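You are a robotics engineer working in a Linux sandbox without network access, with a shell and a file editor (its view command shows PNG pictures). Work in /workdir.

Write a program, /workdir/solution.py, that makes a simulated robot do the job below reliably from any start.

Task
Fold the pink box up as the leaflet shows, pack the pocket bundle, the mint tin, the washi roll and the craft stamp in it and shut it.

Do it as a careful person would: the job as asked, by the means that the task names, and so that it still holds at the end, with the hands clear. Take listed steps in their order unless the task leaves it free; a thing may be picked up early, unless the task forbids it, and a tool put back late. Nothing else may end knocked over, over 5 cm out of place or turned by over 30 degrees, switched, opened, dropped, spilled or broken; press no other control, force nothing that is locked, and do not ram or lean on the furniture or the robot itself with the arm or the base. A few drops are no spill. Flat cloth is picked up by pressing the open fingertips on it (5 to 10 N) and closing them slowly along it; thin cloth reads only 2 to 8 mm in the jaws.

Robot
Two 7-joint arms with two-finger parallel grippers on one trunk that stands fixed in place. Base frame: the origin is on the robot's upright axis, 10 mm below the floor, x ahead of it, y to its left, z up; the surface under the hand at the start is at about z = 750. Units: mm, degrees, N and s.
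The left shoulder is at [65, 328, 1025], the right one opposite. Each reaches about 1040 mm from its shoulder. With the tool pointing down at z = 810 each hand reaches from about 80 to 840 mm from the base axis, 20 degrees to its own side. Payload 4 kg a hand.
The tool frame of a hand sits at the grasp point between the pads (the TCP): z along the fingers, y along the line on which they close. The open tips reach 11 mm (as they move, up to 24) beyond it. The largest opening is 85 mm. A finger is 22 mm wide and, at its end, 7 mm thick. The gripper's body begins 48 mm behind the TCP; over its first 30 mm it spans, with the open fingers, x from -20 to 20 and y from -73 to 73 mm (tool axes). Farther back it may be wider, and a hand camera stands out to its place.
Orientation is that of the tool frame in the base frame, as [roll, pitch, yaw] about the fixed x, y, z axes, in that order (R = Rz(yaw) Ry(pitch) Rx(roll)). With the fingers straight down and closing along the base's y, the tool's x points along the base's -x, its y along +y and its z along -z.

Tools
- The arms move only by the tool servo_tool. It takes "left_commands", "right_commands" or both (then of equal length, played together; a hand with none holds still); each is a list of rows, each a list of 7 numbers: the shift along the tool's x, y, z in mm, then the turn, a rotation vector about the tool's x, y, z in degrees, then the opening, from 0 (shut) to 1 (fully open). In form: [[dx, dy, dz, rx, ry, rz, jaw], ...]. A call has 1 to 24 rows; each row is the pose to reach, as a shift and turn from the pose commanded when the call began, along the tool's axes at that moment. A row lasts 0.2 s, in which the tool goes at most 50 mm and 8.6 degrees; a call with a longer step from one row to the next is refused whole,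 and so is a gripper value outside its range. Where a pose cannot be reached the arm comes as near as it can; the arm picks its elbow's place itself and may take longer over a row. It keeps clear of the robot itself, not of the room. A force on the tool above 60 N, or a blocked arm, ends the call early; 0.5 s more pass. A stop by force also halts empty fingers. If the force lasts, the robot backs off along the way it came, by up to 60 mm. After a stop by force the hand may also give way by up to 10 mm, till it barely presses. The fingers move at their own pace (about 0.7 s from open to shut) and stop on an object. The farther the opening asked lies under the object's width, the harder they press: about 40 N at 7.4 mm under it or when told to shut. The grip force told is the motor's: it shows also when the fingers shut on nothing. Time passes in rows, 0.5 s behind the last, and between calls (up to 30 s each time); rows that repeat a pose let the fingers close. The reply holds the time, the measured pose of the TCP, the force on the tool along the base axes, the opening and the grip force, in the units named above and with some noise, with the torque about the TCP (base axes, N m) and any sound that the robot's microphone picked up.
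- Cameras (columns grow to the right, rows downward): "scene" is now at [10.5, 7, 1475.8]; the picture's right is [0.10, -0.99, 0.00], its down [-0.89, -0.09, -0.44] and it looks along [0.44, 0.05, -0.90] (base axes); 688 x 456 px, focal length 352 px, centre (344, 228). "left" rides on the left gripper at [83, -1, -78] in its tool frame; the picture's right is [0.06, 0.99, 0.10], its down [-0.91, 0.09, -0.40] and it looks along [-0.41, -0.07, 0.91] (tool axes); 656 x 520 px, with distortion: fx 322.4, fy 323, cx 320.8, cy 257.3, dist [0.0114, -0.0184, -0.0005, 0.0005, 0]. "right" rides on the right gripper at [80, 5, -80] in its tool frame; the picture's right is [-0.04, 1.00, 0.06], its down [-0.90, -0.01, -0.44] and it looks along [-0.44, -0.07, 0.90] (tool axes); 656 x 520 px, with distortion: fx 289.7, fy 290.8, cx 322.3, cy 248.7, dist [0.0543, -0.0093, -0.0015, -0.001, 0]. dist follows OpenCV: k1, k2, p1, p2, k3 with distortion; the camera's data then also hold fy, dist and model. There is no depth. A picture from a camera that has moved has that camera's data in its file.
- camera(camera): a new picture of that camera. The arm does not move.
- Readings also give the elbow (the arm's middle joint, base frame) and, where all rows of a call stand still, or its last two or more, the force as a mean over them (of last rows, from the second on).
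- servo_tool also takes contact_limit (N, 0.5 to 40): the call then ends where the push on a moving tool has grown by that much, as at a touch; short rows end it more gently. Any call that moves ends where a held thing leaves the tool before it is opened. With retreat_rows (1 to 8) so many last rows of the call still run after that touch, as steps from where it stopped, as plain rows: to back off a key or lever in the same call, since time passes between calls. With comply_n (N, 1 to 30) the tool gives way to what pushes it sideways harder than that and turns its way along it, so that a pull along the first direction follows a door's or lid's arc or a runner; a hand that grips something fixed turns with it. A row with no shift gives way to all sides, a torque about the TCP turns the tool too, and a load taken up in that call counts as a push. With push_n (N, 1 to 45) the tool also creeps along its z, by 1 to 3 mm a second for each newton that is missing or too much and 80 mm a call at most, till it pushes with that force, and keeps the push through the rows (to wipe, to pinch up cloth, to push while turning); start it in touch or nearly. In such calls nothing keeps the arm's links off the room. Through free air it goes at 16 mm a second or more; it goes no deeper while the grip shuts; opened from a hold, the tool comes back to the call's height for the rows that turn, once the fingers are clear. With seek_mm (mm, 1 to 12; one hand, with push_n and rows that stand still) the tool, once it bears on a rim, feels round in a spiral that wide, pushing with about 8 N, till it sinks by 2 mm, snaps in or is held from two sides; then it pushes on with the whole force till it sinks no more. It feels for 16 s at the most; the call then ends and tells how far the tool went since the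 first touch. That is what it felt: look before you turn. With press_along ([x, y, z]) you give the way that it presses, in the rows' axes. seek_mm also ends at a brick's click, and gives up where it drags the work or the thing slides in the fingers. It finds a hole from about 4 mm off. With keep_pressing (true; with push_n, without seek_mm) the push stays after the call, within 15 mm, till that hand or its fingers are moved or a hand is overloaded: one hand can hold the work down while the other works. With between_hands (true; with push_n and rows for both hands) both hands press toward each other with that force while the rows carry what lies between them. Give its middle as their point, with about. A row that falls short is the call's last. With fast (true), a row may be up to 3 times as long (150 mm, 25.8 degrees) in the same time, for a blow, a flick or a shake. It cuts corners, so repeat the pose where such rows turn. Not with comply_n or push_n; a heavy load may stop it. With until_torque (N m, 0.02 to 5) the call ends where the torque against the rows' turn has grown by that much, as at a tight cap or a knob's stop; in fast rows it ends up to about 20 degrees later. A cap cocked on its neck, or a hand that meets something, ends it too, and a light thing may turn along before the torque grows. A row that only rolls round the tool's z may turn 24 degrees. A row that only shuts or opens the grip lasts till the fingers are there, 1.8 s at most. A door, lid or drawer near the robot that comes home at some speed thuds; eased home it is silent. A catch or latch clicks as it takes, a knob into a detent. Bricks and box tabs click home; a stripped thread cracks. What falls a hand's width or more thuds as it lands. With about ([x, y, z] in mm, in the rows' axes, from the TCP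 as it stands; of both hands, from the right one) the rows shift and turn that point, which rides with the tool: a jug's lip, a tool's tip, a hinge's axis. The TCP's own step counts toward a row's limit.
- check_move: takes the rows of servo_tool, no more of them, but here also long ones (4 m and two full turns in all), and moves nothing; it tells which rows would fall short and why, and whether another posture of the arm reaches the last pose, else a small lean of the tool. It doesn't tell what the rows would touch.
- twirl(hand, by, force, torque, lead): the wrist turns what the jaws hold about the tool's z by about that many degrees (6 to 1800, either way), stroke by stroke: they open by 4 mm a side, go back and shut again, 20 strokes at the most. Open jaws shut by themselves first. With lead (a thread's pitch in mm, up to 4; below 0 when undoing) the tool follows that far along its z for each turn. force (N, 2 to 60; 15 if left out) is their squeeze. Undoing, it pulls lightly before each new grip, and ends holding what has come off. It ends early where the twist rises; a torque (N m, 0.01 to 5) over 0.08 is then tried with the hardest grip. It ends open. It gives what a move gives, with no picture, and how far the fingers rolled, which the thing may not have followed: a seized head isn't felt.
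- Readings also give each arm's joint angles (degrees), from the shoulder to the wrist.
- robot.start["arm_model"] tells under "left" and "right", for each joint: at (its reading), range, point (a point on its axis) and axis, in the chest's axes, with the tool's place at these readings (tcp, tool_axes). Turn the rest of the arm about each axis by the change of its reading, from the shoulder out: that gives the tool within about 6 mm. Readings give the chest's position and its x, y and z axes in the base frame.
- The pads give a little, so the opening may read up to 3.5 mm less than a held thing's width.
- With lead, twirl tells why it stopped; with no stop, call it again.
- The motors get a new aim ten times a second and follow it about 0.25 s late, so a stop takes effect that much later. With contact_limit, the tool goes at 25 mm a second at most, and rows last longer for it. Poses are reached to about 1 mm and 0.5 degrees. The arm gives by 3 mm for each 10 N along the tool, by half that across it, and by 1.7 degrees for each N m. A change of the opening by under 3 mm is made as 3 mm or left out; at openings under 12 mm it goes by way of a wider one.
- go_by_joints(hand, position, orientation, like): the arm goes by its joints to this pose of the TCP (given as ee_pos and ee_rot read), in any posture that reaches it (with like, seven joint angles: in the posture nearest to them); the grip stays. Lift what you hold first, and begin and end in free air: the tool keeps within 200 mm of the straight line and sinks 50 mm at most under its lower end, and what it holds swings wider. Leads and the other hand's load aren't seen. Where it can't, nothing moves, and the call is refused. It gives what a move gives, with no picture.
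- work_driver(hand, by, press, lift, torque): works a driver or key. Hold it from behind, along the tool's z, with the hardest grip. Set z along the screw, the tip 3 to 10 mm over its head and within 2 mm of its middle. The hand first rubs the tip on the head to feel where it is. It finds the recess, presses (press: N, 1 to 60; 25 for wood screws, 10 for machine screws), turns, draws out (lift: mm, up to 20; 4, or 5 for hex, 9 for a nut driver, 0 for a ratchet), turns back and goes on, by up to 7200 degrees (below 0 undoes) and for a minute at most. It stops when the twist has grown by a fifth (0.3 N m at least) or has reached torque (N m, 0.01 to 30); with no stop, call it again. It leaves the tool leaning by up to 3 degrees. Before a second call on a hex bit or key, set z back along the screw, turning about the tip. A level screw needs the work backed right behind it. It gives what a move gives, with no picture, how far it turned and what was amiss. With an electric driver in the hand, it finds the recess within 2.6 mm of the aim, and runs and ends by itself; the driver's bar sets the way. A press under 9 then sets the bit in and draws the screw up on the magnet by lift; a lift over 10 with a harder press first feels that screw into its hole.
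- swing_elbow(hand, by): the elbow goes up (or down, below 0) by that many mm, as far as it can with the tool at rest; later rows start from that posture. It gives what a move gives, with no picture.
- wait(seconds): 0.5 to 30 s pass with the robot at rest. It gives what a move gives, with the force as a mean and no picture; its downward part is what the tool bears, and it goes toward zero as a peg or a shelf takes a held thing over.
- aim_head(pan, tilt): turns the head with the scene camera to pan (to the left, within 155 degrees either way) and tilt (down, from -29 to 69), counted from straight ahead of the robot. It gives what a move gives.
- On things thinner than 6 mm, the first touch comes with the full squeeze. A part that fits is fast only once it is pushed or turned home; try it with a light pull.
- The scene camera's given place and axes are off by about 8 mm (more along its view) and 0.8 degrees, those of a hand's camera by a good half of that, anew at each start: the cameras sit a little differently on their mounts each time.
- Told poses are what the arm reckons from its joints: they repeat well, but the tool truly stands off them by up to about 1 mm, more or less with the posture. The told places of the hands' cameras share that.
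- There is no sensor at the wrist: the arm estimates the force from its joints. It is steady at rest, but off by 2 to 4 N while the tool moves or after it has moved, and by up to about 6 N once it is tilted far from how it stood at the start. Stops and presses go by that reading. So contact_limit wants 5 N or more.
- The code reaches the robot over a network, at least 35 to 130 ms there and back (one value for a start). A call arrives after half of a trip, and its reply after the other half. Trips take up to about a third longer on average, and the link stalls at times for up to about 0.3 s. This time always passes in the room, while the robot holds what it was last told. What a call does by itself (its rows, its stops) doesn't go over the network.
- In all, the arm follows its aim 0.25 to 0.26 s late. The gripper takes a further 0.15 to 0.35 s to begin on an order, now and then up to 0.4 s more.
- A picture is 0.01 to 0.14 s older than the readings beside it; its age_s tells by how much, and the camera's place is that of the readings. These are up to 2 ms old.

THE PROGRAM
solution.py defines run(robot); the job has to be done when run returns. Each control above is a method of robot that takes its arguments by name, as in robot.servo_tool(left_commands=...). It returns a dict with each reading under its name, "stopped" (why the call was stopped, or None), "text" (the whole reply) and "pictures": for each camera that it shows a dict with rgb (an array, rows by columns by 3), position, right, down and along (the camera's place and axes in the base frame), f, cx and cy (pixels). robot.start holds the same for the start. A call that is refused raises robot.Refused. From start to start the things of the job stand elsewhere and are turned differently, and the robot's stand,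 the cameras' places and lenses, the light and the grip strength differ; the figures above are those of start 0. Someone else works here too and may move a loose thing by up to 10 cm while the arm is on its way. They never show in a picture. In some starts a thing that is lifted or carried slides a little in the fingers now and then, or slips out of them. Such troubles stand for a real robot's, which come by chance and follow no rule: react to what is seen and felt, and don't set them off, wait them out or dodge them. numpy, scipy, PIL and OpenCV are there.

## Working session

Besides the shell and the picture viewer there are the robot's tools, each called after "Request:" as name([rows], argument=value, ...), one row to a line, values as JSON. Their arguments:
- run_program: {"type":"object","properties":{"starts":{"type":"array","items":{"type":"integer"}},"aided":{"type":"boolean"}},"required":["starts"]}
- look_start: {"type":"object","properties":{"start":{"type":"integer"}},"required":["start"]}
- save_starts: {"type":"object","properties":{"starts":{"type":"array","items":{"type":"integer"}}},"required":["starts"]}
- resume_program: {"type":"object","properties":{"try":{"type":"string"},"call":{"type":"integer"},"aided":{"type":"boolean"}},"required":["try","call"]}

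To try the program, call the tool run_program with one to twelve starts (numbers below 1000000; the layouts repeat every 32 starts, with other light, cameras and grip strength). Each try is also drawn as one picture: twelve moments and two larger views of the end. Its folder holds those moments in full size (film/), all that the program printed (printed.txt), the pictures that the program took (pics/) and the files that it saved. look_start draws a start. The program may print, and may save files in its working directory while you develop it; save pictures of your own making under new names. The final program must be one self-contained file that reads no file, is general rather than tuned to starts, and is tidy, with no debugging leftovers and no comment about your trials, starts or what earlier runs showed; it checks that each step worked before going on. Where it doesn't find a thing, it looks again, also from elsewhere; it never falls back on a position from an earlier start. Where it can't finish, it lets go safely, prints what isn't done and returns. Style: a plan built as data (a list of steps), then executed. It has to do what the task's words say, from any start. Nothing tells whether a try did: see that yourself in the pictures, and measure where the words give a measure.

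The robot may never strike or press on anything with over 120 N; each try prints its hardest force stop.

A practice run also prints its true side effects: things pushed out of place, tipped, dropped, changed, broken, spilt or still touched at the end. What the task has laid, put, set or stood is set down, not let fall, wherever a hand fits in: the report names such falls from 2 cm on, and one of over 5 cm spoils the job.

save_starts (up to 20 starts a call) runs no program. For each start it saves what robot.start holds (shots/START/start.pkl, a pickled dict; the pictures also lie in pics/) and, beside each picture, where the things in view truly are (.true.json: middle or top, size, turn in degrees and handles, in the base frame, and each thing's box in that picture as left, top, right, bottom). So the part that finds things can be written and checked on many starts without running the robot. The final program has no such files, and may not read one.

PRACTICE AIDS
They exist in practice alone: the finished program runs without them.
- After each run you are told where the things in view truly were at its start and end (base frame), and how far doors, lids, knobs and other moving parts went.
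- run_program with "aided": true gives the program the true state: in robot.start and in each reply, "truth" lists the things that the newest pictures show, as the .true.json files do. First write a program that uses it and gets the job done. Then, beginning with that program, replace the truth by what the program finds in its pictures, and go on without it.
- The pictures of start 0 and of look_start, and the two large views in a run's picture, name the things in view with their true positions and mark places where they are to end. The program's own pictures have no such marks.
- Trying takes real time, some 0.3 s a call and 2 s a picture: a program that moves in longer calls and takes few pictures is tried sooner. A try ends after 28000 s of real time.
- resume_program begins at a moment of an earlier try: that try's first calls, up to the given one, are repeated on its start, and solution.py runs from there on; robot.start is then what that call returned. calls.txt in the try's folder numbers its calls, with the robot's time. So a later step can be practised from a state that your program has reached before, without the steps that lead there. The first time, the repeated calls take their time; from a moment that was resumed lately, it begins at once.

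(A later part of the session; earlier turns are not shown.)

```bash
cd /workdir && sed -n 420,880p solution.py
```

```text
    """Which points lie inside a convex outline."""
    edges = np.roll(outline, -1, 0) - outline
    offsets = points[:, None, :2] - outline
    sides = edges[:, 0] * offsets[..., 1] - edges[:, 1] * offsets[..., 0]
    return (sides >= 0).all(1) | (sides <= 0).all(1)


def mark_rims(spacing=6):
    """Points along the rims of all panels: panel, place, outward direction, and whether the rim is a cut."""
    marks = []
    for index, panel in enumerate(PANELS.values()):
        joined = [other for name, other in PANELS.items()
                  if name == panel.parent or PANELS.get(other.parent) is panel]
        for a, b in zip(panel.outline, np.roll(panel.outline, -1, 0)):
            out = unit(vec(b[1] - a[1], a[0] - b[0]))
            out *= np.sign(out @ (a - panel.outline.mean(0)))
            for point in np.linspace(a, b, max(3, int(norm(b - a) / spacing) + 1))[1:-1]:
                if point[1] > 175 and 24 < abs(point[0]) < 66:
                    continue          # the inner wall's tabs
                cut = not any(within(other.outline, (point + out)[None])[0] for other in joined)
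                marks.append((index, (*point, CARD / 2), (*out, 0), cut))
    return [np.array(column) for column in zip(*marks)]


RIM_PANEL, RIM_POINT, RIM_OUT, RIM_CUT = mark_rims()
Matches = namedtuple('Matches', 'view panel point pixel across strength slack')


def stacked_frames(box):
    return [np.array(part) for part in zip(*box.frames().values())]


def card_depth(frames, eye, points):
    """How far the rays from the eye through these points go before they meet card."""
    rays, depth = unit(points - eye), np.full(len(points), np.inf)
    for panel, axes, shift in zip(PANELS.values(), *frames):
        start, along = (eye - shift) @ axes, rays @ axes
        distance = (CARD / 2 - start[2]) / np.where(abs(along[:, 2]) < 1e-6, 1e-6, along[:, 2])
        hit = (distance > 0) & within(panel.outline, start + along * distance[:, None])
        depth = np.where(hit, np.minimum(depth, distance), depth)
    return depth


def match_rims(view, box, reach, chosen=slice(None)):
    """Looks for the box's rims within reach (mm) of where they should show.

    Against the table a rim is a drop in pink or red; against more card, a cut is a grey stripe.
    """
    frames = stacked_frames(box)
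    panel, flat = RIM_PANEL[chosen], RIM_POINT[chosen]
    axes = frames[0][panel]
    point = np.einsum('nij,nj->ni', axes, flat) + frames[1][panel]
    out, face = np.einsum('nij,nj->ni', axes, RIM_OUT[chosen]), axes[:, :, 2]
    ray, depth = unit(point - view.position), norm(point - view.position)
    along = np.cross(face, out)
    aside = unit(np.cross(ray, along))
    aside *= np.where((aside * out).sum(1) < 0, -1, 1)[:, None]
    pixel = view.project(point)
    across = unit(view.project(point + along) - pixel)[:, ::-1] * (1, -1)
    scale = ((view.project(point + aside) - pixel) * across).sum(1)
    across, scale = across * np.sign(scale)[:, None], np.maximum(abs(scale), 0.05)

    facing = -(ray * out).sum(1)
    stripe = CARD * np.maximum(facing, 0) * scale * RIM_CUT[chosen]
    probe = aside * ((stripe + 2.5) / scale)[:, None]
    before, inner, outer, beyond = card_depth(
        frames, view.position, np.vstack([point + k * probe for k in (0, -1, 1, 2.2)])).reshape(4, -1)
    on_card = np.isfinite(outer)
    usable = ((before > depth - 4) & np.isfinite(inner) & view.sees(point) & (abs((ray * along).sum(1)) < 0.9)
              & np.where(on_card, (stripe > 0.7) & (outer > depth + 12), np.isinf(beyond)))
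    if not usable.any():
        return None
    # The drop shows at the face toward the camera, or a little way into the rim where that is in view.
    toward = -np.sign((ray * face).sum(1))
    lift = toward * np.select([on_card, facing < 0, RIM_CUT[chosen]], [0, 1.5, 0.6], -1.5)
    pixel, flat = view.project(point + face * lift[:, None]), flat + Z * lift[:, None]
    panel, flat, pixel, across, scale, stripe, on_card = (
        part[usable] for part in (panel, flat, pixel, across, scale, stripe, on_card))

    step = np.maximum(0.5, stripe / 4)
    limit = np.minimum((reach * scale + 1) / step, 60)
    ticks = np.arange(-int(limit.max()) - 9, int(limit.max()) + 10)
    line = pixel[:, None] + (across * step[:, None])[:, None] * ticks[:, None]
    pink, red = view.sample(view.pink, line), view.sample(view.red, line)
    drop = np.hypot(*[np.minimum(np.gradient(cv2.GaussianBlur(profile, (19, 1), 3), axis=1), 0)
                      for profile in (pink, red)])
    red = cv2.GaussianBlur(red, (7, 1), 1)
    dip = np.minimum(np.roll(red, 6, 1), np.roll(red, -6, 1)) - red
    response = np.where(on_card[:, None], dip / np.clip(0.06 * stripe, 0.07, 0.22)[:, None], drop / 0.018)
    best = np.argmax(np.where(abs(ticks) <= limit[:, None], response, -np.inf), 1)
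    left, peak, right = (response[np.arange(len(best)), best + k] for k in (-1, 0, 1))
    offset = ticks[best] + np.clip((right - left) / np.maximum(4 * peak - 2 * left - 2 * right, 1e-6), -1, 1)
    return Matches(view, panel, flat, pixel + across * (offset * step)[:, None], across,
                   np.clip(peak, 0, 1), 0.5 + 0.6 * scale)


def match_all(views, box, reach, chosen=slice(None)):
    return [m for m in (match_rims(view, box, reach, chosen) for view in views) if m is not None]


def agreement(views, box, chosen=slice(None)):
    """For each rim point in view, how well (0 to 1) the pictures bear it out."""
    return np.concatenate([m.strength for m in match_all(views, box, 1, chosen)] + [[]])


def support(views, box):
    """The share of the box's rims that the pictures bear out."""
    strengths = agreement(views, box)
    return strengths.sum() / (len(strengths) + 5)


def rims_of(name):
    """Which rim points belong to a panel or to the panels that hang on it."""
    def hangs(other):
        return other is not None and (other == name or hangs(PANELS[other].parent))

    return np.array([hangs(other) for other in PANELS])[RIM_PANEL]


def scan_hinge(views, box, name, angles):
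    """The box with this panel at the angle that the pictures bear out best."""
    rims = rims_of(name)
    return max((box.folded({name: angle}) for angle in angles),
               key=lambda trial: (agreement(views, trial, rims) - 0.4).sum())


def fit_box(views, box, loose=(), reaches=(10, 4, 2), mounts=None, height_slack=0.0):
    """Fits the box's place and its loose panels to the rims; with mounts, also those cameras."""
    cameras = list(mounts or ())
    slack = vec(30, 30, height_slack, 10, *[8] * len(loose), *[s for name in cameras for s in MOUNT_SLACK[name]])
    first = 4 + len(loose)
    state = np.zeros(len(slack))
    state[first:] = vec(*[value for name in cameras for value in mounts[name]]) / slack[first:]

    def apply(state):
        change = state * slack
        for name, mount in zip(cameras, change[first:].reshape(-1, 6)):
            mounts[name] = mount
        for view in views:
            if view.camera in cameras:
                view.remount(mounts[view.camera])
        angles = {name: box.angles[name] + more for name, more in zip(loose, change[4:])}
        return Box(box.origin + change[:3], box.yaw + change[3], {**box.angles, **angles})

    def misses(state, matches):
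        axes, shift = stacked_frames(apply(state))
        parts = [3 * state]
        for m in matches:
            shown = m.view.project(np.einsum('nij,nj->ni', axes[m.panel], m.point) + shift[m.panel])
            miss = ((shown - m.pixel) * m.across).sum(1) / m.slack * (m.strength > 0.6)
            parts.append(np.sign(miss) * np.sqrt(np.log1p(miss ** 2)))
        return np.concatenate(parts)

    for reach in reaches:
        matches = match_all(views, apply(state), reach)
        state = least_squares(misses, state, args=(matches,), max_nfev=15, ftol=1e-4).x
    return apply(state)


def search_box(view, box, radius, yaws):
    """The place and yaw at which the box's silhouette covers the pink in the picture best."""
    chart = Map(view, box.origin, radius + 330, 4)
    table = np.median(chart.pink[chart.seen & (norm(chart.points - box.origin) < 400)])
    pink = np.where(chart.seen, np.clip(chart.pink - table, 0, 0.5), np.float32(0.15))
    margin = radius // 4
    best, found = -np.inf, box
    for yaw in box.yaw + np.asarray(yaws):
        inside = chart.covered_by(Box(box.origin, yaw, box.angles))
        around = chart.grown(inside, 25) & ~inside
        stencil = np.float32(inside / inside.sum() - around / around.sum())[margin:-margin, margin:-margin]
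        _, score, _, (column, row) = cv2.minMaxLoc(cv2.matchTemplate(pink, stencil, cv2.TM_CCORR))
        if score > best:
            best, found = score, Box(box.origin + 4 * vec(row - margin, column - margin, 0), yaw, box.angles)
    return found


# ---------------------------------------------------------------- seeing the table and the things

# The inset is how far the clearest outline (the stamp's printed frame) lies inside the rim.
Kind = namedtuple('Kind', 'cue round size inset least_support')
KINDS = {
    'pocket bundle': Kind('green', False, vec(59, 45.5, 18.5), 0, 0.44),
    'mint tin': Kind('green', True, vec(49.5, 49.5, 20), 0, 0.55),
    'washi roll': Kind('yellow', True, vec(44, 44, 18), 0, 0.55),
    'craft stamp': Kind('print', False, vec(50, 28, 20), 2, 0.47),
}
THING_HEIGHT = 19.0
STENCIL = 44                  # half the side of a square that holds any of them
Solid = namedtuple('Solid', 'centre axes size round support', defaults=(False, 0))
Table = namedtuple('Table', 'edge yaw behind')


def tint(chart, near):
    """Greenness and yellowness of each cell, counted from the table's colour in the near cells."""
    chroma = chart.colour[..., 1:2] - chart.colour[..., ::2]
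    return chroma - np.median(chroma[near & chart.seen], 0)


def ink(chart):
    """How much (0 to 1) each cell looks like a thin dark line."""
    grey = blur(chart.colour.mean(-1), 2 / chart.step)
    return np.clip((blur(grey, 5 / chart.step) - grey - 0.03) / 0.1, 0, 1)


def foreign(chart, box, ahead):
    """The wide areas ahead of the table's edge that are neither table nor box, such as the leaflet."""
    card = chart.covered_by(box)
    differs = (norm(blur(tint(chart, chart.grown(card, 90) & ~card), 3 / chart.step)) > 0.09) | (ink(chart) > 0.1)
    differs &= ahead & chart.seen & ~chart.grown(card, 12)
    _, labels, stats, _ = cv2.connectedComponentsWithStats(np.uint8(chart.grown(differs, 3)))
    wide = differs & (stats[:, 2:4].max(1) * chart.step > 240)[labels]
    return ~chart.grown(~chart.grown(wide, 100), 97)


def survey_table(view, box):
    """A point on the table's front edge, the yaw of that edge, and the outline of what stands behind."""
    chart = Map(view, box.origin, 450, 2.5)
    valid = chart.seen & ~chart.grown(chart.covered_by(box), 12)
    slope = np.clip(norm(np.gradient(chart.colour, axis=0)) / 0.12, 0, 1)
    layers = np.float32(np.dstack([slope * valid, valid]))
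    size, lines = len(slope), []
    for yaw in span(-20, 20, 0.4):
        shear = np.tan(np.radians(yaw))
        summed = cv2.warpAffine(layers, np.float32([[1, 0, 0], [shear, 1, -shear * (size // 2)]]),
                                (size, size)).sum(1)[:size // 2 - 15]
        lines += [(score, row, yaw) for row, score in enumerate(summed[:, 0] / (summed[:, 1] + 20))]
    good = 0.7 * max(lines)[0]
    nearest = max(row for score, row, _ in lines if score > good)
    _, row, yaw = max(line for line in lines if line[1] > nearest - 6)
    behind = foreign(chart, box, chart.points[..., 0] > box.origin[0])
    return Table(chart.points[row, size // 2], yaw, chart.points[behind])


def on_table(table, points):
    return (points - table.edge) @ turn(table.yaw * Z)[:, 0] > 12


def cue_maps(chart, near):
    """How strongly each cell looks like the middle of a green, a yellow or a printed thing."""
    green, yellow = np.moveaxis(tint(chart, near), -1, 0)
    green = np.clip((green - 0.15) / 0.2, 0, 1)
    yellow = np.clip((yellow - 0.1) / 0.4, 0, 1) * (1 - green)
    return {'green': green, 'yellow': yellow, 'print': ink(chart)}


def spot_things(view, box, table, names):
    """Rough places of these things on the table, as pairs of cue and point, the likeliest first."""
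    chart = Map(view, box.origin + vec(0, 200, THING_HEIGHT / 2), 550, 2.5)
    card = chart.covered_by(box)
    ahead = on_table(table, chart.points)
    free = ahead & ~chart.grown(card, 7) & ~chart.grown(foreign(chart, box, ahead) | ~chart.seen, 12)
    cues = cue_maps(chart, chart.grown(card, 90) & ~card)
    cues['print'] *= box.from_base(chart.points)[..., 1] > -60        # the lid's shadow looks like print
    spots = []
    for cue in (kind.cue for name, kind in KINDS.items() if name in names):
        blob = blur(cues[cue] * free, 13 / chart.step)
        (xx, xy), (_, yy) = (np.gradient(part) for part in np.gradient(blob))
        roundness = -(xx + yy) - np.hypot(xx - yy, 2 * xy)
        cell = np.unravel_index(np.argmax(roundness * free), blob.shape)
        if blob[cell] > 0.08:
            spots.append((cue, chart.points[cell]))
            free &= norm(chart.points - chart.points[cell]) > 42
    return spots


def distance_to(solid, points):
    """How far points lie outside a block or a disc."""
    local = abs((points - solid.centre) @ solid.axes)
    if solid.round:
        local[..., :2] = norm(local[..., :2])[..., None] * (1, 0)
    beyond = local - solid.size / 2
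    return norm(np.maximum(beyond, 0)) + np.minimum(beyond.max(-1), 0)


@lru_cache(maxsize=None)
def mark_edges(is_round, count=24, as_prism=False):
    """Points on the edges of a solid of size 1, the piece of edge at each, and the two faces that meet there.

    The count is that on an edge or a quarter circle. As a prism, a disc also has edges across its rim.
    """
    if is_round:
        ring = [turn(k * 90 / count * Z) @ X for k in range(4 * count + 1)]
        marks = [((a + b) / 2, np.cross(a, b) * np.pi / 4 / count, (a, b)) for b in (Z, -Z) for a in ring[1:]]
        marks += [(unit(a + b) / 2, Z, (a, b)) for a, b in zip(ring, ring[1:]) if as_prism]
    else:
        marks = [((a + b + k * np.cross(a, b)) / 2, np.cross(a, b) / count, (a, b))
                 for a, b in combinations((X, Y, Z, -X, -Y, -Z), 2) if a @ b == 0
                 for k in np.linspace(-1, 1, count) * (0.97 - 1 / count)]
    return [np.array(column) for column in zip(*marks)]


def edge_points(solid, count=24):
    return solid.centre + (mark_edges(solid.round, count)[0] * solid.size) @ solid.axes.T


def upper_edges(solid):
    """Points on the edges that show from above, and the doubled direction there, as long as the piece of edge."""
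    _, pieces, faces = mark_edges(solid.round)
    shows = np.clip((faces @ solid.axes[2]).max(1) / 0.3 - 0.4, 0, 1)
    x, y, _ = solid.axes @ (pieces * solid.size).T
    doubled = np.column_stack([y * y - x * x, -2 * x * y]) * (shows / (np.hypot(x, y) + 1e-9))[:, None]
    return edge_points(solid)[shows > 0], doubled[shows > 0]


def sharp_edges(chart):
    """For each cell the doubled direction of the edge there, of length 0 (none, or a soft shadow) to 1."""
    layers = chart.colour @ np.float32([[1, 1, 1], [4, -4, 0], [0, 3, -3]]).T / 3
    along_x, along_y = np.gradient(blur(layers, 0.6) - blur(layers, 2), axis=(0, 1))
    xx, xy, yy = (blur((a * b).sum(-1), 0.8) for a, b in ((along_x, along_x), (along_x, along_y), (along_y, along_y)))
    energy = xx + yy
    floor = 0.3 * blur(energy, 2.5) + 4 * np.median(energy[chart.seen])
    return np.float32(np.dstack([xx - yy, 2 * xy]) * (chart.seen / (energy + floor))[..., None])


def match_outline(chart, edges, kind, sizes, yaws, likely):
    """The flat-lying thing whose outline lies best on the edges, among the likely cells."""
    inner = (slice(STENCIL, -STENCIL),) * 2
    found = []
    for size, yaw in product(sizes, [0] if kind.round else yaws):
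        axes = turn(yaw * Z)
        points, doubled = upper_edges(Solid(STENCIL, axes, size - 2 * kind.inset, kind.round))
        stencil = np.zeros((2 * STENCIL + 1, 2 * STENCIL + 1, 2), np.float32)
        np.add.at(stencil, tuple(np.round(points[:, :2]).astype(int).T), unit(doubled) / len(points))
        scores = cv2.matchTemplate(edges, stencil, cv2.TM_CCORR) * likely[inner]
        _, score, _, (column, row) = cv2.minMaxLoc(scores)
        found.append(Solid(chart.points[inner][row, column] - THING_HEIGHT / 2 * Z, axes, size, kind.round, score))
    return max(found, key=lambda thing: thing.support)


def floor_under(box, place):
    return box.origin[2] + CARD * (abs(box.from_base(place)[:2]).max() < 80)


def see_things(view, box, table, place):
    """The things that a close picture shows lying flat within 130 mm of a place."""
    chart = Map(view, vec(*place[:2], floor_under(box, place) + THING_HEIGHT), 130 + STENCIL, 1)
    edges, free = sharp_edges(chart), on_table(table, chart.points)
    cues = cue_maps(chart, free & ~chart.covered_by(box))
    green, printed = (blur(cues[cue] * chart.seen, 14) > 0.09 for cue in ('green', 'print'))
    grey = chart.colour.mean(-1)
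    printed &= blur(abs(grey - blur(grey, 3)), 5) > 0.085
    ring = cv2.circle(np.zeros((35, 35)), (17, 17), 16, 1, 2)
    yellow = cv2.filter2D(chart.colour @ (0, 1, -1), -1, ring / ring.sum()) > 0.38
    things = {}
    # The tin's lid may glare white, so it is known by its shape.
    for name, likely in (('washi roll', yellow), ('mint tin', ~yellow), ('pocket bundle', green),
                         ('craft stamp', printed & ~green)):
        kind = KINDS[name]
        thing = match_outline(chart, edges, kind, np.outer(span(0.92, 1.08, 0.041), kind.size), range(0, 180, 4),
                              free & likely)
        if thing.support > kind.least_support:
            things[name] = thing
            free &= distance_to(thing, chart.points) > 3
    return things


def still_there(view, kind, thing):
    """Whether a flat-lying thing is where it was seen."""
    chart = Map(view, thing.centre + THING_HEIGHT / 2 * Z, 4 + STENCIL, 1)
    return match_outline(chart, sharp_edges(chart), kind, np.outer((0.98, 1, 1.03), thing.size),
                         yaw_of(thing.axes[:, 0]) + span(-4, 4, 2), chart.seen).support > 0.62 * thing.support


# ---------------------------------------------------------------- seeing a thing that has tumbled

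SEARCHED = 140                # half the side of the square that is searched
CLUTTER = 0.3                 # how well an edge has to show before it counts for a pose


def card_slabs(box):
    """The panels as solids."""
    slabs = []
    for panel, (axes, shift) in zip(PANELS.values(), box.frames().values()):
        low, high = vec(*panel.outline.min(0), 0), vec(*panel.outline.max(0), CARD)
        slabs.append(Solid(axes @ (low + high) / 2 + shift, axes, high - low))
    return slabs


class Witness:
    """What one view tells about poses of a thing: edges that nothing else explains, and card that isn't pink."""

    def __init__(self, view, box, table, place, others):
        chart = Map(view, place + THING_HEIGHT * Z, SEARCHED + 50, 1)
        self.eye, self.corner, self.side = np.float32(view.position), np.float32(chart.points[0, 0]), len(chart.seen)
        depth = card_depth(stacked_frames(box), view.position, chart.points.reshape(-1, 3))
        card = self.eye[2] + unit(chart.points - self.eye)[..., 2] * depth.reshape(chart.seen.shape)
        cover = card                  # the height below which a point is hidden
        for other in others:
            outline = cv2.convexHull(np.column_stack(self.cells(*edge_points(other).T)[::-1]))
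            cover = np.maximum(cover, cv2.fillConvexPoly(np.zeros_like(cover), outline, other.centre[2]))
        printed_rings = [other._replace(size=other.size - (9, 9, 0)) for other in others if other.round]
        known = np.vstack([edge_points(solid, 80) for solid in card_slabs(box) + others + printed_rings])
        unexplained = ~chart.grown(self.marked(known[known[:, 2] > cover[self.cells(*known.T)] - 6]), 3)
        bare_card = ~chart.grown(np.isinf(card) | (cover > card), 2)
        pink = np.median(chart.pink[bare_card]) if bare_card.sum() > 2000 else -np.inf
        off_colour = np.clip((pink - blur(chart.pink, 1.5) - 0.15) / 0.1, 0, 1) * bare_card
        self.layers = np.dstack([sharp_edges(chart) * unexplained[..., None], unexplained, off_colour])
        telling = (chart.seen & on_table(table, view.on_level(chart.points, place[2]))
                   & ~chart.grown(self.marked(table.behind), 15))
        self.cover = np.where(telling, cover, np.inf)
        self.evidence = self.layers

    def cells(self, x, y, z):
        scale = (self.corner[2] - self.eye[2]) / (z - self.eye[2])
        return tuple(np.int32(np.clip(eye - corner + 0.5 + (value - eye) * scale, 0, self.side - 1))
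                     for value, eye, corner in zip((x, y), self.eye, self.corner))

    def marked(self, points):
        mask = np.zeros((self.side, self.side), bool)
        mask[self.cells(*points.T)] = True
        return mask

    def soften(self, sigma):
        self.evidence = blur(self.layers, sigma)
        self.evidence[..., :2] *= np.hypot(1, sigma / 1.4)

    def support(self, wire_frame, centres, axes):
        """For each pose, about the length of the edges that should show and do, less some for those that don't."""
        marks, pieces, faces = wire_frame
        offsets, middles = axes.transpose(1, 0, 2) @ marks.T, centres.T[..., None]
        x, y, z = middles + offsets
        cells = self.cells(x, y, z)
        eye = np.einsum('ni,nij->nj', self.eye - centres, axes)
        first, second = (eye @ face.T > (marks * face).sum(1) for face in faces.transpose(1, 0, 2))
        sharp = faces.prod(1).sum(1) < 0.5
        shows = np.where(sharp, first | second, first ^ second) & (z > self.cover[cells] - 3)
        dx, dy, dz = axes.transpose(1, 0, 2) @ pieces.T
        dz /= z - self.eye[2]
        dx, dy = dx - (x - self.eye[0]) * dz, dy - (y - self.eye[1]) * dz
        length = np.sqrt(dx * dx + dy * dy + 1e-6)
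        square, slanting, unexplained, _ = self.evidence[cells].transpose(2, 0, 1)
        off_colour = self.evidence[..., 3][self.cells(*middles + 0.8 * offsets)]
        borne_out = (square * (dy * dy - dx * dx) - 2 * slanting * dx * dy) / length
        return ((borne_out + (off_colour / 4 - CLUTTER * unexplained) * length) * shows).sum(1)


def settled(thing, box):
    """A thing lies on a face unless it clearly leans, and on the floor unless it is well above it."""
    up = max((*thing.axes.T, *-thing.axes.T), key=lambda axis: axis[2])
    if up[2] > cos(13):
        thing = thing._replace(axes=Rotation.align_vectors([Z], [up])[0].as_matrix() @ thing.axes)
    above_floor = edge_points(thing)[:, 2].min() - floor_under(box, thing.centre)
    return thing._replace(centre=thing.centre - above_floor * Z) if above_floor < 7 else thing


def see_tumbled(views, box, table, kind, place, others):
    """The pose, any way up, in which a thing's edges agree with pictures from several sides, if there is one.

    Poses (centre, quaternion, scale) are drawn at random; ever fewer of the best climb on ever sharper edges.
    """
    place, chance, count = vec(*place[:2], box.origin[2]), np.random.default_rng(0), 200000
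    witnesses = [Witness(view, box, table, place, others) for view in views]
    marks, pieces, faces = mark_edges(kind.round, 6, as_prism=True)
    marks, pieces, faces = np.float32(marks * kind.size), np.float32(pieces * kind.size), np.float32(faces)

    def rate(poses):
        if len(poses) > 500:
            return np.concatenate([rate(half) for half in np.array_split(poses, 2)])
        centres = np.float32(poses[:, :3])
        axes = np.float32(Rotation.from_quat(poses[:, 3:7]).as_matrix() * poses[:, 7:, None])
        clash = np.maximum(0, place[2] - 2 - centres[:, 2] - (axes[:, 2] @ marks.T).min(1))
```

```bash
cd /workdir && sed -n 880,1320p solution.py
```

```text
        clash = np.maximum(0, place[2] - 2 - centres[:, 2] - (axes[:, 2] @ marks.T).min(1))
        clash += sum(np.maximum(0, 7 - distance_to(other, centres)) for other in others)
        return np.mean([witness.support((marks, pieces, faces), centres, axes) for witness in witnesses], 0) - 4 * clash

    angles = chance.uniform(-180, 180, (count, 3))
    angles = np.where(chance.random((count, 3)) < (0.5, 0.6, 0), angles // 90 * 90, angles)
    turns = Rotation.from_euler('xyz', angles, degrees=True)
    heights = np.clip(chance.uniform(-25, 30, count), 1, 22) - (turns.as_matrix()[:, 2] @ marks.T).min(1)
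    shifts = np.column_stack([chance.uniform(-SEARCHED, SEARCHED, (count, 2)), heights])
    poses = np.column_stack([place + shifts, turns.as_quat(), np.ones(count)])
    for kept, sigma, steps in ((count, 3, 0), (5000, 2.5, 14), (600, 1.5, 30), (80, 0.6, 80)):
        for witness in witnesses:
            witness.soften(sigma)
        poses = poses[:kept]
        ratings = rate(poses)
        for _ in range(steps):
            stride = chance.uniform(0.2, 1, (kept, 1)) * (0.5 + sigma) * vec(1, 1, 1, *[0.03] * 4, 0.015)
            trials = chance.normal(poses, stride)
            trials[:, 7] = np.clip(trials[:, 7], 0.92, 1.08)
            tried = rate(trials)
            poses, ratings = np.where((tried > ratings)[:, None], trials, poses), np.maximum(tried, ratings)
        poses = poses[np.argsort(-ratings)]
    centre, quaternion, scale = np.split(poses[0], (3, 7))
    thing = Solid(centre, Rotation.from_quat(quaternion).as_matrix(), kind.size * scale, kind.round, ratings.max())
    return settled(thing, box) if thing.support > 32 else None


# ---------------------------------------------------------------- looking, holding and sliding

PARK = vec(380, 370, 1070)
CROSSING = 72                 # height of the fingertips that takes a held thing over the walls


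class Job:
    """The robot with all that it has found out so far."""

    def __init__(self, robot):
        self.robot = robot
        self.box = Box((480, -150, 745))
        self.arms = Arms(robot, self.box)
        self.mounts = {camera: np.zeros(6) for camera in MOUNT_SLACK}
        self.views = []
        self.loose = []               # panels that may have left the table
        self.table = None
        self.spots = []               # rough places of things, from the head's camera
        self.things = {}              # things as a hand's camera last saw them
        self.unpacked = list(KINDS)
        self.lifted = set()           # only these can be in the box
        self.may_have_tumbled = False  # of the thing that is being packed
        self.vain_grips = []          # the hand's axes in the tries that didn't get hold of it
        self.pinned = None

    def view(self, camera):
        picture = self.robot.camera(camera=camera)['pictures'][camera]
        return View(camera, picture, robot_balls(self.arms, camera), self.mounts[camera])

    def believe(self, box):
        self.box.origin, self.box.yaw, self.box.angles = box.origin, box.yaw, box.angles

    def expect(self, angles):
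        """Notes about where a stroke has left these panels."""
        self.box.angles.update(angles)
        self.loose += [name for name in angles if name not in self.loose]

    def fix(self, *panels):
        """Notes that these panels are locked square."""
        self.box.angles.update(dict.fromkeys(panels, 90))
        self.loose = [name for name in self.loose if name not in panels]

    def look(self, *panels, cameras=('scene', 'left', 'right')):
        """Brings the box's place and folds up to date. The named panels may stand at any angle."""
        self.expect({name: self.box.angles[name] for name in panels})
        self.views = views = [self.view(camera) for camera in cameras]

        def settle(box):
            box = fit_box(views, box, self.loose, (12, 5))
            for name in panels:
                box = scan_hinge(views, box, name, span(-30 if 'ear' in name else 0, 126, 3))
            return fit_box(views, box, self.loose, (5, 2))

        box = settle(self.box)
        if support(views, box) < 0.75:
            moved = settle(search_box(views[0], self.box, 160, range(-60, 61, 3)))
            if support(views, moved) > support(views, box) + 0.1:
                box = moved
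        if support(views, box) < 0.55:
            raise Failed("the box isn't seen")
        self.believe(box)
        return [box.angles[name] for name in panels]

    def survey(self):
        """With both hands out of the way, looks over the box, the table and the things on it."""
        self.pinned = None
        self.arms.go_both(*[self.arms.way_up(hand, 130) + [Way(self.box.from_base(PARK * (1, side, 1)),
                                                               down(-self.box.yaw))]
                            for hand, side in HANDS.items()])
        self.look(cameras=('scene',))
        self.table = survey_table(self.views[0], self.box)
        self.spots = spot_things(self.views[0], self.box, self.table, self.unpacked)

    def park(self, hand):
        """Takes an arm out of the head's view of the table, and to a fresh posture."""
        place = PARK * (1, HANDS[hand], 1)
        for _ in range(4):            # at a joint's end a hand only gets on by a row at a time
            with suppress(Failed):
                self.arms.go(hand, self.arms.way_up(hand, 130)[-1], self.box.from_base(place))
                break
        self.arms.unwind(hand, place)

    def stand_by(self, hand, y=None, height=110):
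        """Takes a hand off the work to its own side."""
        if self.pinned and self.pinned[0] == hand:
            self.pinned = None
        y = 240 * HANDS[hand] if y is None else y
        self.arms.hop(hand, (np.clip(self.arms.tip(hand)[0], -40, 40), y, height))

    def hover(self, hand, spot, axes, gap=0):
        """Brings a hand over a spot of the box, and follows the box if it has moved meanwhile."""
        for _ in range(3):
            self.arms.hop(hand, spot, axes, CROSSING, gap)
            self.look(cameras=('scene', hand))
            if norm((self.arms.tip(hand) - spot)[:2]) < 15:
                break
        self.arms.go(hand, Way(spot, axes))

    def pin(self, hand, x, y, axes, force, pull=(0, 0)):
        """Presses the card to the table with shut fingers, already pulling against the other hand's push."""
        arms, spot = self.arms, vec(x, y, CARD)
        if self.pinned == (hand, x, y) and arms.force(hand)[2] > force / 2:
            return
        if norm(arms.tip(OTHER[hand]) - spot) < 230 or self.pinned and self.pinned[0] != hand:
            self.stand_by(OTHER[hand], y - 210 * HANDS[hand])
        self.pinned = None
        self.hover(hand, spot + 80 * Z, axes)
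        arms.go(hand, Way(spot + 7 * Z, stride=25), Way(spot, stride=4),
                Way(spot, force=-0.6 * force * Z, stride=5), Way(spot, force=(*pull, -force), stride=5))
        if abs(arms.tip(hand)[2] - CARD) > 5 or arms.force(hand)[2] < force / 2:
            raise Failed("the card isn't pinned")
        self.pinned = hand, x, y

    def check_pin(self):
        hand, x, y = self.pinned
        if norm(self.arms.tip(hand)[:2] - (x, y)) > 12:
            raise Failed('the box slid under the pinning hand')

    def let_go(self):
        """Puts back what is being carried and takes both hands off the work, as far as that goes."""
        arms, self.pinned = self.arms, None
        for hand in sorted(HANDS, key=lambda hand: arms.force(hand)[2]):
            with suppress(Failed, self.robot.Refused):
                if hand == 'left' and arms.carrying:
                    origin, arms.carrying = arms.carrying, None
                    if arms.grips(hand):
                        arms.hop(hand, origin.tip + 20 * Z, origin.axes, 95, gap=None)
                        arms.go(hand, origin, stride=4, contact_limit=8)
                if arms.gap(hand) > 1.5:
                    arms.go(hand, Way(gap=min(WIDEST, arms.gap(hand) + 10), rows=5))
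                arms.rise(hand, 130)
        for hand in HANDS:
            with suppress(Failed, self.robot.Refused):
                self.park(hand)


def park_arms(job):
    for hand in HANDS:
        job.park(hand)
    job.robot.aim_head(pan=-8, tilt=55)


def find_blank(job):
    for pan, tilt in ((-25, 50), (15, 50), (-8, 42), (-8, 55)):
        job.views = [job.view('scene')]
        box = fit_box(job.views, search_box(job.views[0], job.box, 400, range(-180, 180, 4)), height_slack=10)
        if agreement(job.views, box).sum() > 110:
            job.believe(box)
            return job.survey()
        job.robot.aim_head(pan=pan, tilt=tilt)
    raise Failed("the flat box isn't seen")


def work_place(job, side, y_work, y_front, y_best, room_near, room_far):
    """Where the box should lie, and whether it lies well enough already.

    The fingers need table beside the near panel and room before the leaflet beside the far one,
    both at y_work; where not both fit, the given side comes first. The things stay beyond y_front.
    """
    box, table = job.box, job.table
    frame = Box(box.origin, table.yaw)
    goal = frame.from_base((450, y_best, box.origin[2]))
    things = frame.from_base(np.reshape([point for _, point in job.spots], (-1, 3)))
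    leftmost = things[things[:, 1] > 0, 1].min(initial=np.inf) - 34 - y_front
    goal[1] = min(goal[1], leftmost - 5)
    edge = frame.from_base(table.edge)[0]
    behind = frame.from_base(table.behind)
    low = edge + room_near
    high = behind[abs(behind[:, 1] - goal[1] - y_work) < 90, 0].min(initial=1000) - room_far
    if high - low < 16:
        low = low if side == 'near' else max(high - 16, edge + 90)
        high = low + 16
    margin = min((high - low) / 2, 14)
    goal[0] = np.clip(goal[0], low + margin, high - margin)
    good = (low < -y_work * sin(box.yaw - table.yaw) < high and abs(goal[0]) < 30
            and leftmost > -8 and abs(goal[1]) < 25 and abs(box.yaw - table.yaw) < 5)
    return Box(frame.to_base(goal), table.yaw), good


def touch_card(job, hand, x, y):
    """Lowers the shut fingers on flat card and so learns the table's height."""
    arms = job.arms
    arms.hop(hand, (x, y, 28))
    if not arms.go(hand, (x, y, -30), stride=3, contact_limit=7):
        raise Failed("the card isn't felt")
    for _ in range(5):
        arms.go(hand, Way((x, y, arms.tip(hand)[2]), force=-9 * Z, rows=3))
        if arms.force(hand)[2] > 4:
            job.box.origin[2] += arms.tip(hand)[2] - CARD
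            return
    raise Failed("the card isn't felt")


def slide_blank(job, side):
    """Drags the blank under a fingertip of each hand to where both can work on it."""
    arms, box = job.arms, job.box
    for _ in range(7):
        goal, good = work_place(job, side, 0, 210, -90, 150, 212)
        if good:
            return
        # The fingers slip a little on the card, so they go farther than it should.
        swing, shift = 1.15 * np.clip(goal.yaw - box.yaw, -50, 50), 1.1 * box.from_base(goal.origin)
        grips = {'left': (vec(-30, 155, CARD), down(0, -10, 18)),
                 'right': (vec(np.clip(swing, -30, 40), -170, CARD), down())}
        touch_card(job, 'right', *grips['right'][0][:2])
        arms.hop('left', grips['left'][0] + 7 * Z, grips['left'][1])
        strokes = []
        for grip, axes in grips.values():
            force = 4 * unit(turn(swing * Z) @ grip + shift - grip) - 10 * Z
            strokes.append([Way(grip, force=-10 * Z, rows=4)] + [
                Way(turn(part * swing * Z) @ grip + part * shift, turn(part * swing * Z) @ axes, force=force)
                for part in span(0, 1, 10 / (3 * abs(swing) + norm(shift)))])
        arms.go_both(*strokes)
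        job.believe(Box((*goal.origin[:2], box.origin[2]), box.yaw + swing / 1.15, box.angles))
        job.survey()
    raise Failed("the blank doesn't follow the fingers")


def calibrate_cameras(job):
    """Finds the cameras' errors from pictures of the flat blank, with the table's height known by touch."""
    arms, views, heights = job.arms, [], []
    for hand, side in HANDS.items():
        touch_card(job, hand, 0, 50 * side)
        heights.append(job.box.origin[2])
        for x, height, yaw in ((0, 90, 80), (0, 90, -80), (-50, 170, 0)):
            arms.hop(hand, (x, 50 * side, height), down(yaw * side))
            views.append(job.view(hand))
        arms.go(hand, job.box.from_base(PARK * (1, side, 1)))
    job.box.origin[2] = np.mean(heights)
    mounts = {camera: mount.copy() for camera, mount in job.mounts.items()}
    job.look(cameras=('scene',))
    scene, = job.views
    box = max((fit_box(views[2::3], Box(job.box.origin + 20 * way, job.box.yaw), reaches=(30, 15, 5))
               for way in (X, Y, -X, -Y)), key=lambda box: support(views, box))
    box = fit_box(views, box, reaches=(12, 6, 3, 2), mounts=mounts)
    mounts['scene'][:3] += (box.origin - job.box.origin) @ scene.axes
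    box = fit_box(views + [scene], box, reaches=(10, 4, 2), mounts=mounts)
    if min(support([view], box) for view in views + [scene]) < 0.7:
        raise Failed("the cameras don't agree")
    job.mounts = mounts
    job.believe(box)
    job.survey()


# ---------------------------------------------------------------- folding

def lift_edge(job, hand, hinge, out, length, axes, force, lift, top):
    """Starts a flat panel: a fingertip pushes on its cut toward the hinge and rubs it upward."""
    arms = job.arms

    def at(reach, height=0.0):
        return hinge + out * (reach + FINGER) + height * Z

    arms.hop(hand, at(length + 6, 4), axes, 70)
    arms.go(hand, at(length + 5, -0.5), Way(at(length), force=-2 * Z), stride=4)
    felt = length
    for _ in range(4):
        arms.go(hand, Way(at(felt), force=-force * out - 2 * Z), stride=4)
        guess, felt = felt, (arms.tip(hand) - hinge) @ out - FINGER
        if guess - felt < 1.2:
            break
    if abs(felt - length) > 7:
        raise Failed("the card's edge isn't felt")
    ways = []
    for angle in span(0, top, 150 / length):
        along, normal = out * cos(angle) + Z * sin(angle), Z * cos(angle) - out * sin(angle)
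        ways.append(Way(at(felt - length) + length * along, force=lift * min(1, angle / 14) * normal - force * along))
    arms.go(hand, *ways)
    arms.go(hand, at(length * cos(top) + 3, length * sin(top) + 5), at(length + 6, length * sin(top)), stride=12)


def fold_over(job, hand, hinge, out, length, axes, now, top, hold):
    """Pushes a started panel from outside over to the top angle, and lets it spring back."""
    arms = job.arms

    def at(angle):
        if angle <= 90:
            reach, height = length * cos(angle), max(1.5, length * sin(angle) - 13)
        else:
            reach, height = (length - 13) * cos(angle), 1.5 + (length - 13) * sin(angle) - 1.5 * cos(angle)
        return hinge + out * (reach + 1.5 * sin(angle) + FINGER) + height * Z

    first = np.clip(now - 25, 15, 60)
    arms.hop(hand, at(first) + 7 * out + 0.5 * Z, axes, 70)
    arms.go(hand, *[Way(at(angle), force=-4 * out) for angle in span(first, 90, 7.5)],
            *[Way(at(angle), force=5.6 * (Z * cos(angle) - out * sin(angle))) for angle in span(90, top, 10)[1:]])
    arms.wait(hold)
    arms.go(hand, *[at(angle) for angle in span(top, 55, 20)])


Crease = namedtuple('Crease', 'least first hold force lift')
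CREASES = {
    'side': Crease(84, 148, 10, 19, 4.5),
    'wing': Crease(91, 162, 4, 18, 4.7),
    'flap': Crease(64, 124, 2, 17, 5.3),      # stays springy: its rub keeps the lid shut
}


def crease(job, name, hand, y=0, lean=0):
    """Folds a side, a wing or the flap till it rests at its angle."""
    panel, want = PANELS[name], CREASES[name.split()[-1]]
    hinge, out = panel.hinge * (1, 1, 0) + y * Y, panel.out
    axes = down(90 * out[1], 0, lean)
    top = None
    for attempt in range(7):
        job.arms.hop(hand, hinge + 25 * out + 90 * Z, axes)
        angle, = job.look(name)
        job.check_pin()
        if angle >= want.least:
            return
        if angle < 16:
            lift_edge(job, hand, hinge, out, panel.length, axes, want.force + min(attempt, 2) * 2, want.lift, 48)
            job.expect({name: 25})
        else:
            top = want.first if top is None else min(176, top + min(15, (want.least + 4 - angle) / 0.65))
            fold_over(job, hand, hinge, out, panel.length, axes, angle, top, want.hold)
            job.expect({name: 0.58 * top, **{ear: -15 for ear, p in PANELS.items() if p.parent == name}})
    raise Failed(f"the {name} doesn't stay up")


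def fold_side(job, side):
    sign = SIDES[side]
    holder = 'left' if side == 'far' else 'right'
    job.pin(holder, -25 * sign, 35 * sign, down(0, -5 * sign, 20 * sign), 34, (8 * sign, 0))
    crease(job, side + ' side', OTHER[holder], -5 * sign)


def fold_ear(job, side, end):
    """Swings an ear in round its upright hinge, far enough to rest square.

    The hand leans away from the hinge, so that it pushes low on the ear and leaves the side standing.
    """
    arms, name = job.arms, f'{side} {end} ear'
    sx, sy = SIDES[side], 1 if end == 'front' else -1
    hand = 'left' if end == 'front' else 'right'
    job.pin(OTHER[hand], 0, -40 * sy, down(0, 0, -20 * sy), 32)

    def along(angle):
        return vec(-sx * sin(angle), sy * cos(angle), 0)

    def at(angle, force=3.0):
        radius = np.interp(angle, (-45, -15, 0, 45, 90, 125, 146), (66, 52, 48, 41, 37, 42, 50))
        outside = along(angle - 90)
        nose = vec(81.5 * sx, 73.5 * sy, 8) + radius * along(angle) + (1.5 + FINGER * abs(cos(angle - 35))) * outside
        return Way(nose + 8 * along(35), force=-force * outside)

    axes = down(35 * sx * sy, *(31 * along(35) + 4 * along(-55))[:2])
    for top in (162, 169, 175, None):
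        arms.hop(hand, (40 * sx - 20, 120 * sy, 90))
        angle, = job.look(name)
        job.check_pin()
        if angle > 85:
            return
        if top:
            first = np.clip(angle - 33, -50, 35)
            arms.hop(hand, at(first).tip, axes, 75)
            arms.go(hand, *map(at, span(first, top, 10)))
            arms.wait(3)
            arms.go(hand, *[at(angle, 0) for angle in span(top, 65, 20)])
            job.expect({name: 90})
    raise Failed(f"the {name} doesn't stay in")


def raise_front_wall(job):
    """Starts the inner wall, stands the front wall up by pushing on it, and creases the wall's top."""
    arms, axes = job.arms, down(-90)
    job.pin('right', 0, -45, down(0, 0, -22), 36, (0, 5))
    for attempt in range(4):
        arms.hop('left', (12, 190, 110), axes)
        started, = job.look('inner wall')
        job.check_pin()
        if started > 11:
            break
        lift_edge(job, 'left', vec(12, 128.6, 0), Y, 50.8, axes, 17 + attempt * 2, 4.5, 54)
    else:
        raise Failed("the inner wall doesn't come off the table")

    def at(angle):
        radius = np.interp(angle, (0, 10, 30, 60), (101, 97, 87, 84))
        leaning = down(-90, 0, np.interp(angle, (0, 20, 50, 90), (0, 20, 20, 0)))
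        corner = vec(12, 76.5 + radius * cos(angle) + 1.5 * sin(angle), 1 + radius * sin(angle))
        return Way(corner - FINGER * leaning[:, 0], leaning, force=-np.interp(angle, (0, 40), (4, 2)) * Y)

    arms.hop('left', (12, 196, 2), axes)
    arms.go('left', at(0)._replace(stride=4), *map(at, [*range(3, 20, 3), 22, 26, *range(30, 91, 5)]))
    arms.go('left', *[Way((0, y + FINGER, z), force=(0, -inward, -downward), rows=4) for y, z, inward, downward in (
        (70, 72, 5, 2), (65, 63, 7, 6), (62, 57, 5, 14), (61, 52, 4, 25))], stride=3)
    arms.press('left', (0, -5, -36), 5)
    arms.go('left', (0, 73, 57), (0, 77, 70), (0, 86, 90), stride=6)
    arms.hop('left', (0, 170, 120), axes)
    job.expect({'front wall': 54, 'wall top': 45, 'inner wall': 27})
    if job.look('front wall', 'wall top')[0] < 35:
        raise Failed("the front wall doesn't stay up")


def roll_wall_over(job):
    """The left jaws roll the inner wall down over the ears and hold it, and the right hand presses its tabs home."""
    arms = job.arms
    job.pin('right', 0, -45, down(0, 0, -22), 36)

    def inner_finger_at(y, z, gap, lean, rows=4):
        axes = down(0, 0, lean)
        return Way(vec(42, y, z) - axes[:, 1] * gap / 2, axes, gap, rows=rows)

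    first = inner_finger_at(128, 63, 43, 50)
    arms.hop('left', first.tip, first.axes, 125, first.gap)
    arms.go('left', *[inner_finger_at(y, z, 43, lean, 2) for y, z, lean in (
        (108, 65, 50), (95, 72, 50), (76, 76, 50), (52.5, 76, 50), (45, 67.5, 35), (39.5, 56, 18), (38, 43, 0))],
        stride=6)
    for pose in ((41, 35, 39, 0), (45, 27, 35.5, -4), (49, 20, 32, -8), (54, 15, 28, -8), (59, 13, 24, -8),
                 (64, 13, 19.5, -8), (68.3, 13, 15.5, -8), (70, 13, 9, -2.5)):
        arms.go('left', inner_finger_at(*pose))
        if arms.force('left')[2] > 30 or arms.gap('left') > 46:
            raise Failed('the inner wall jams')
```

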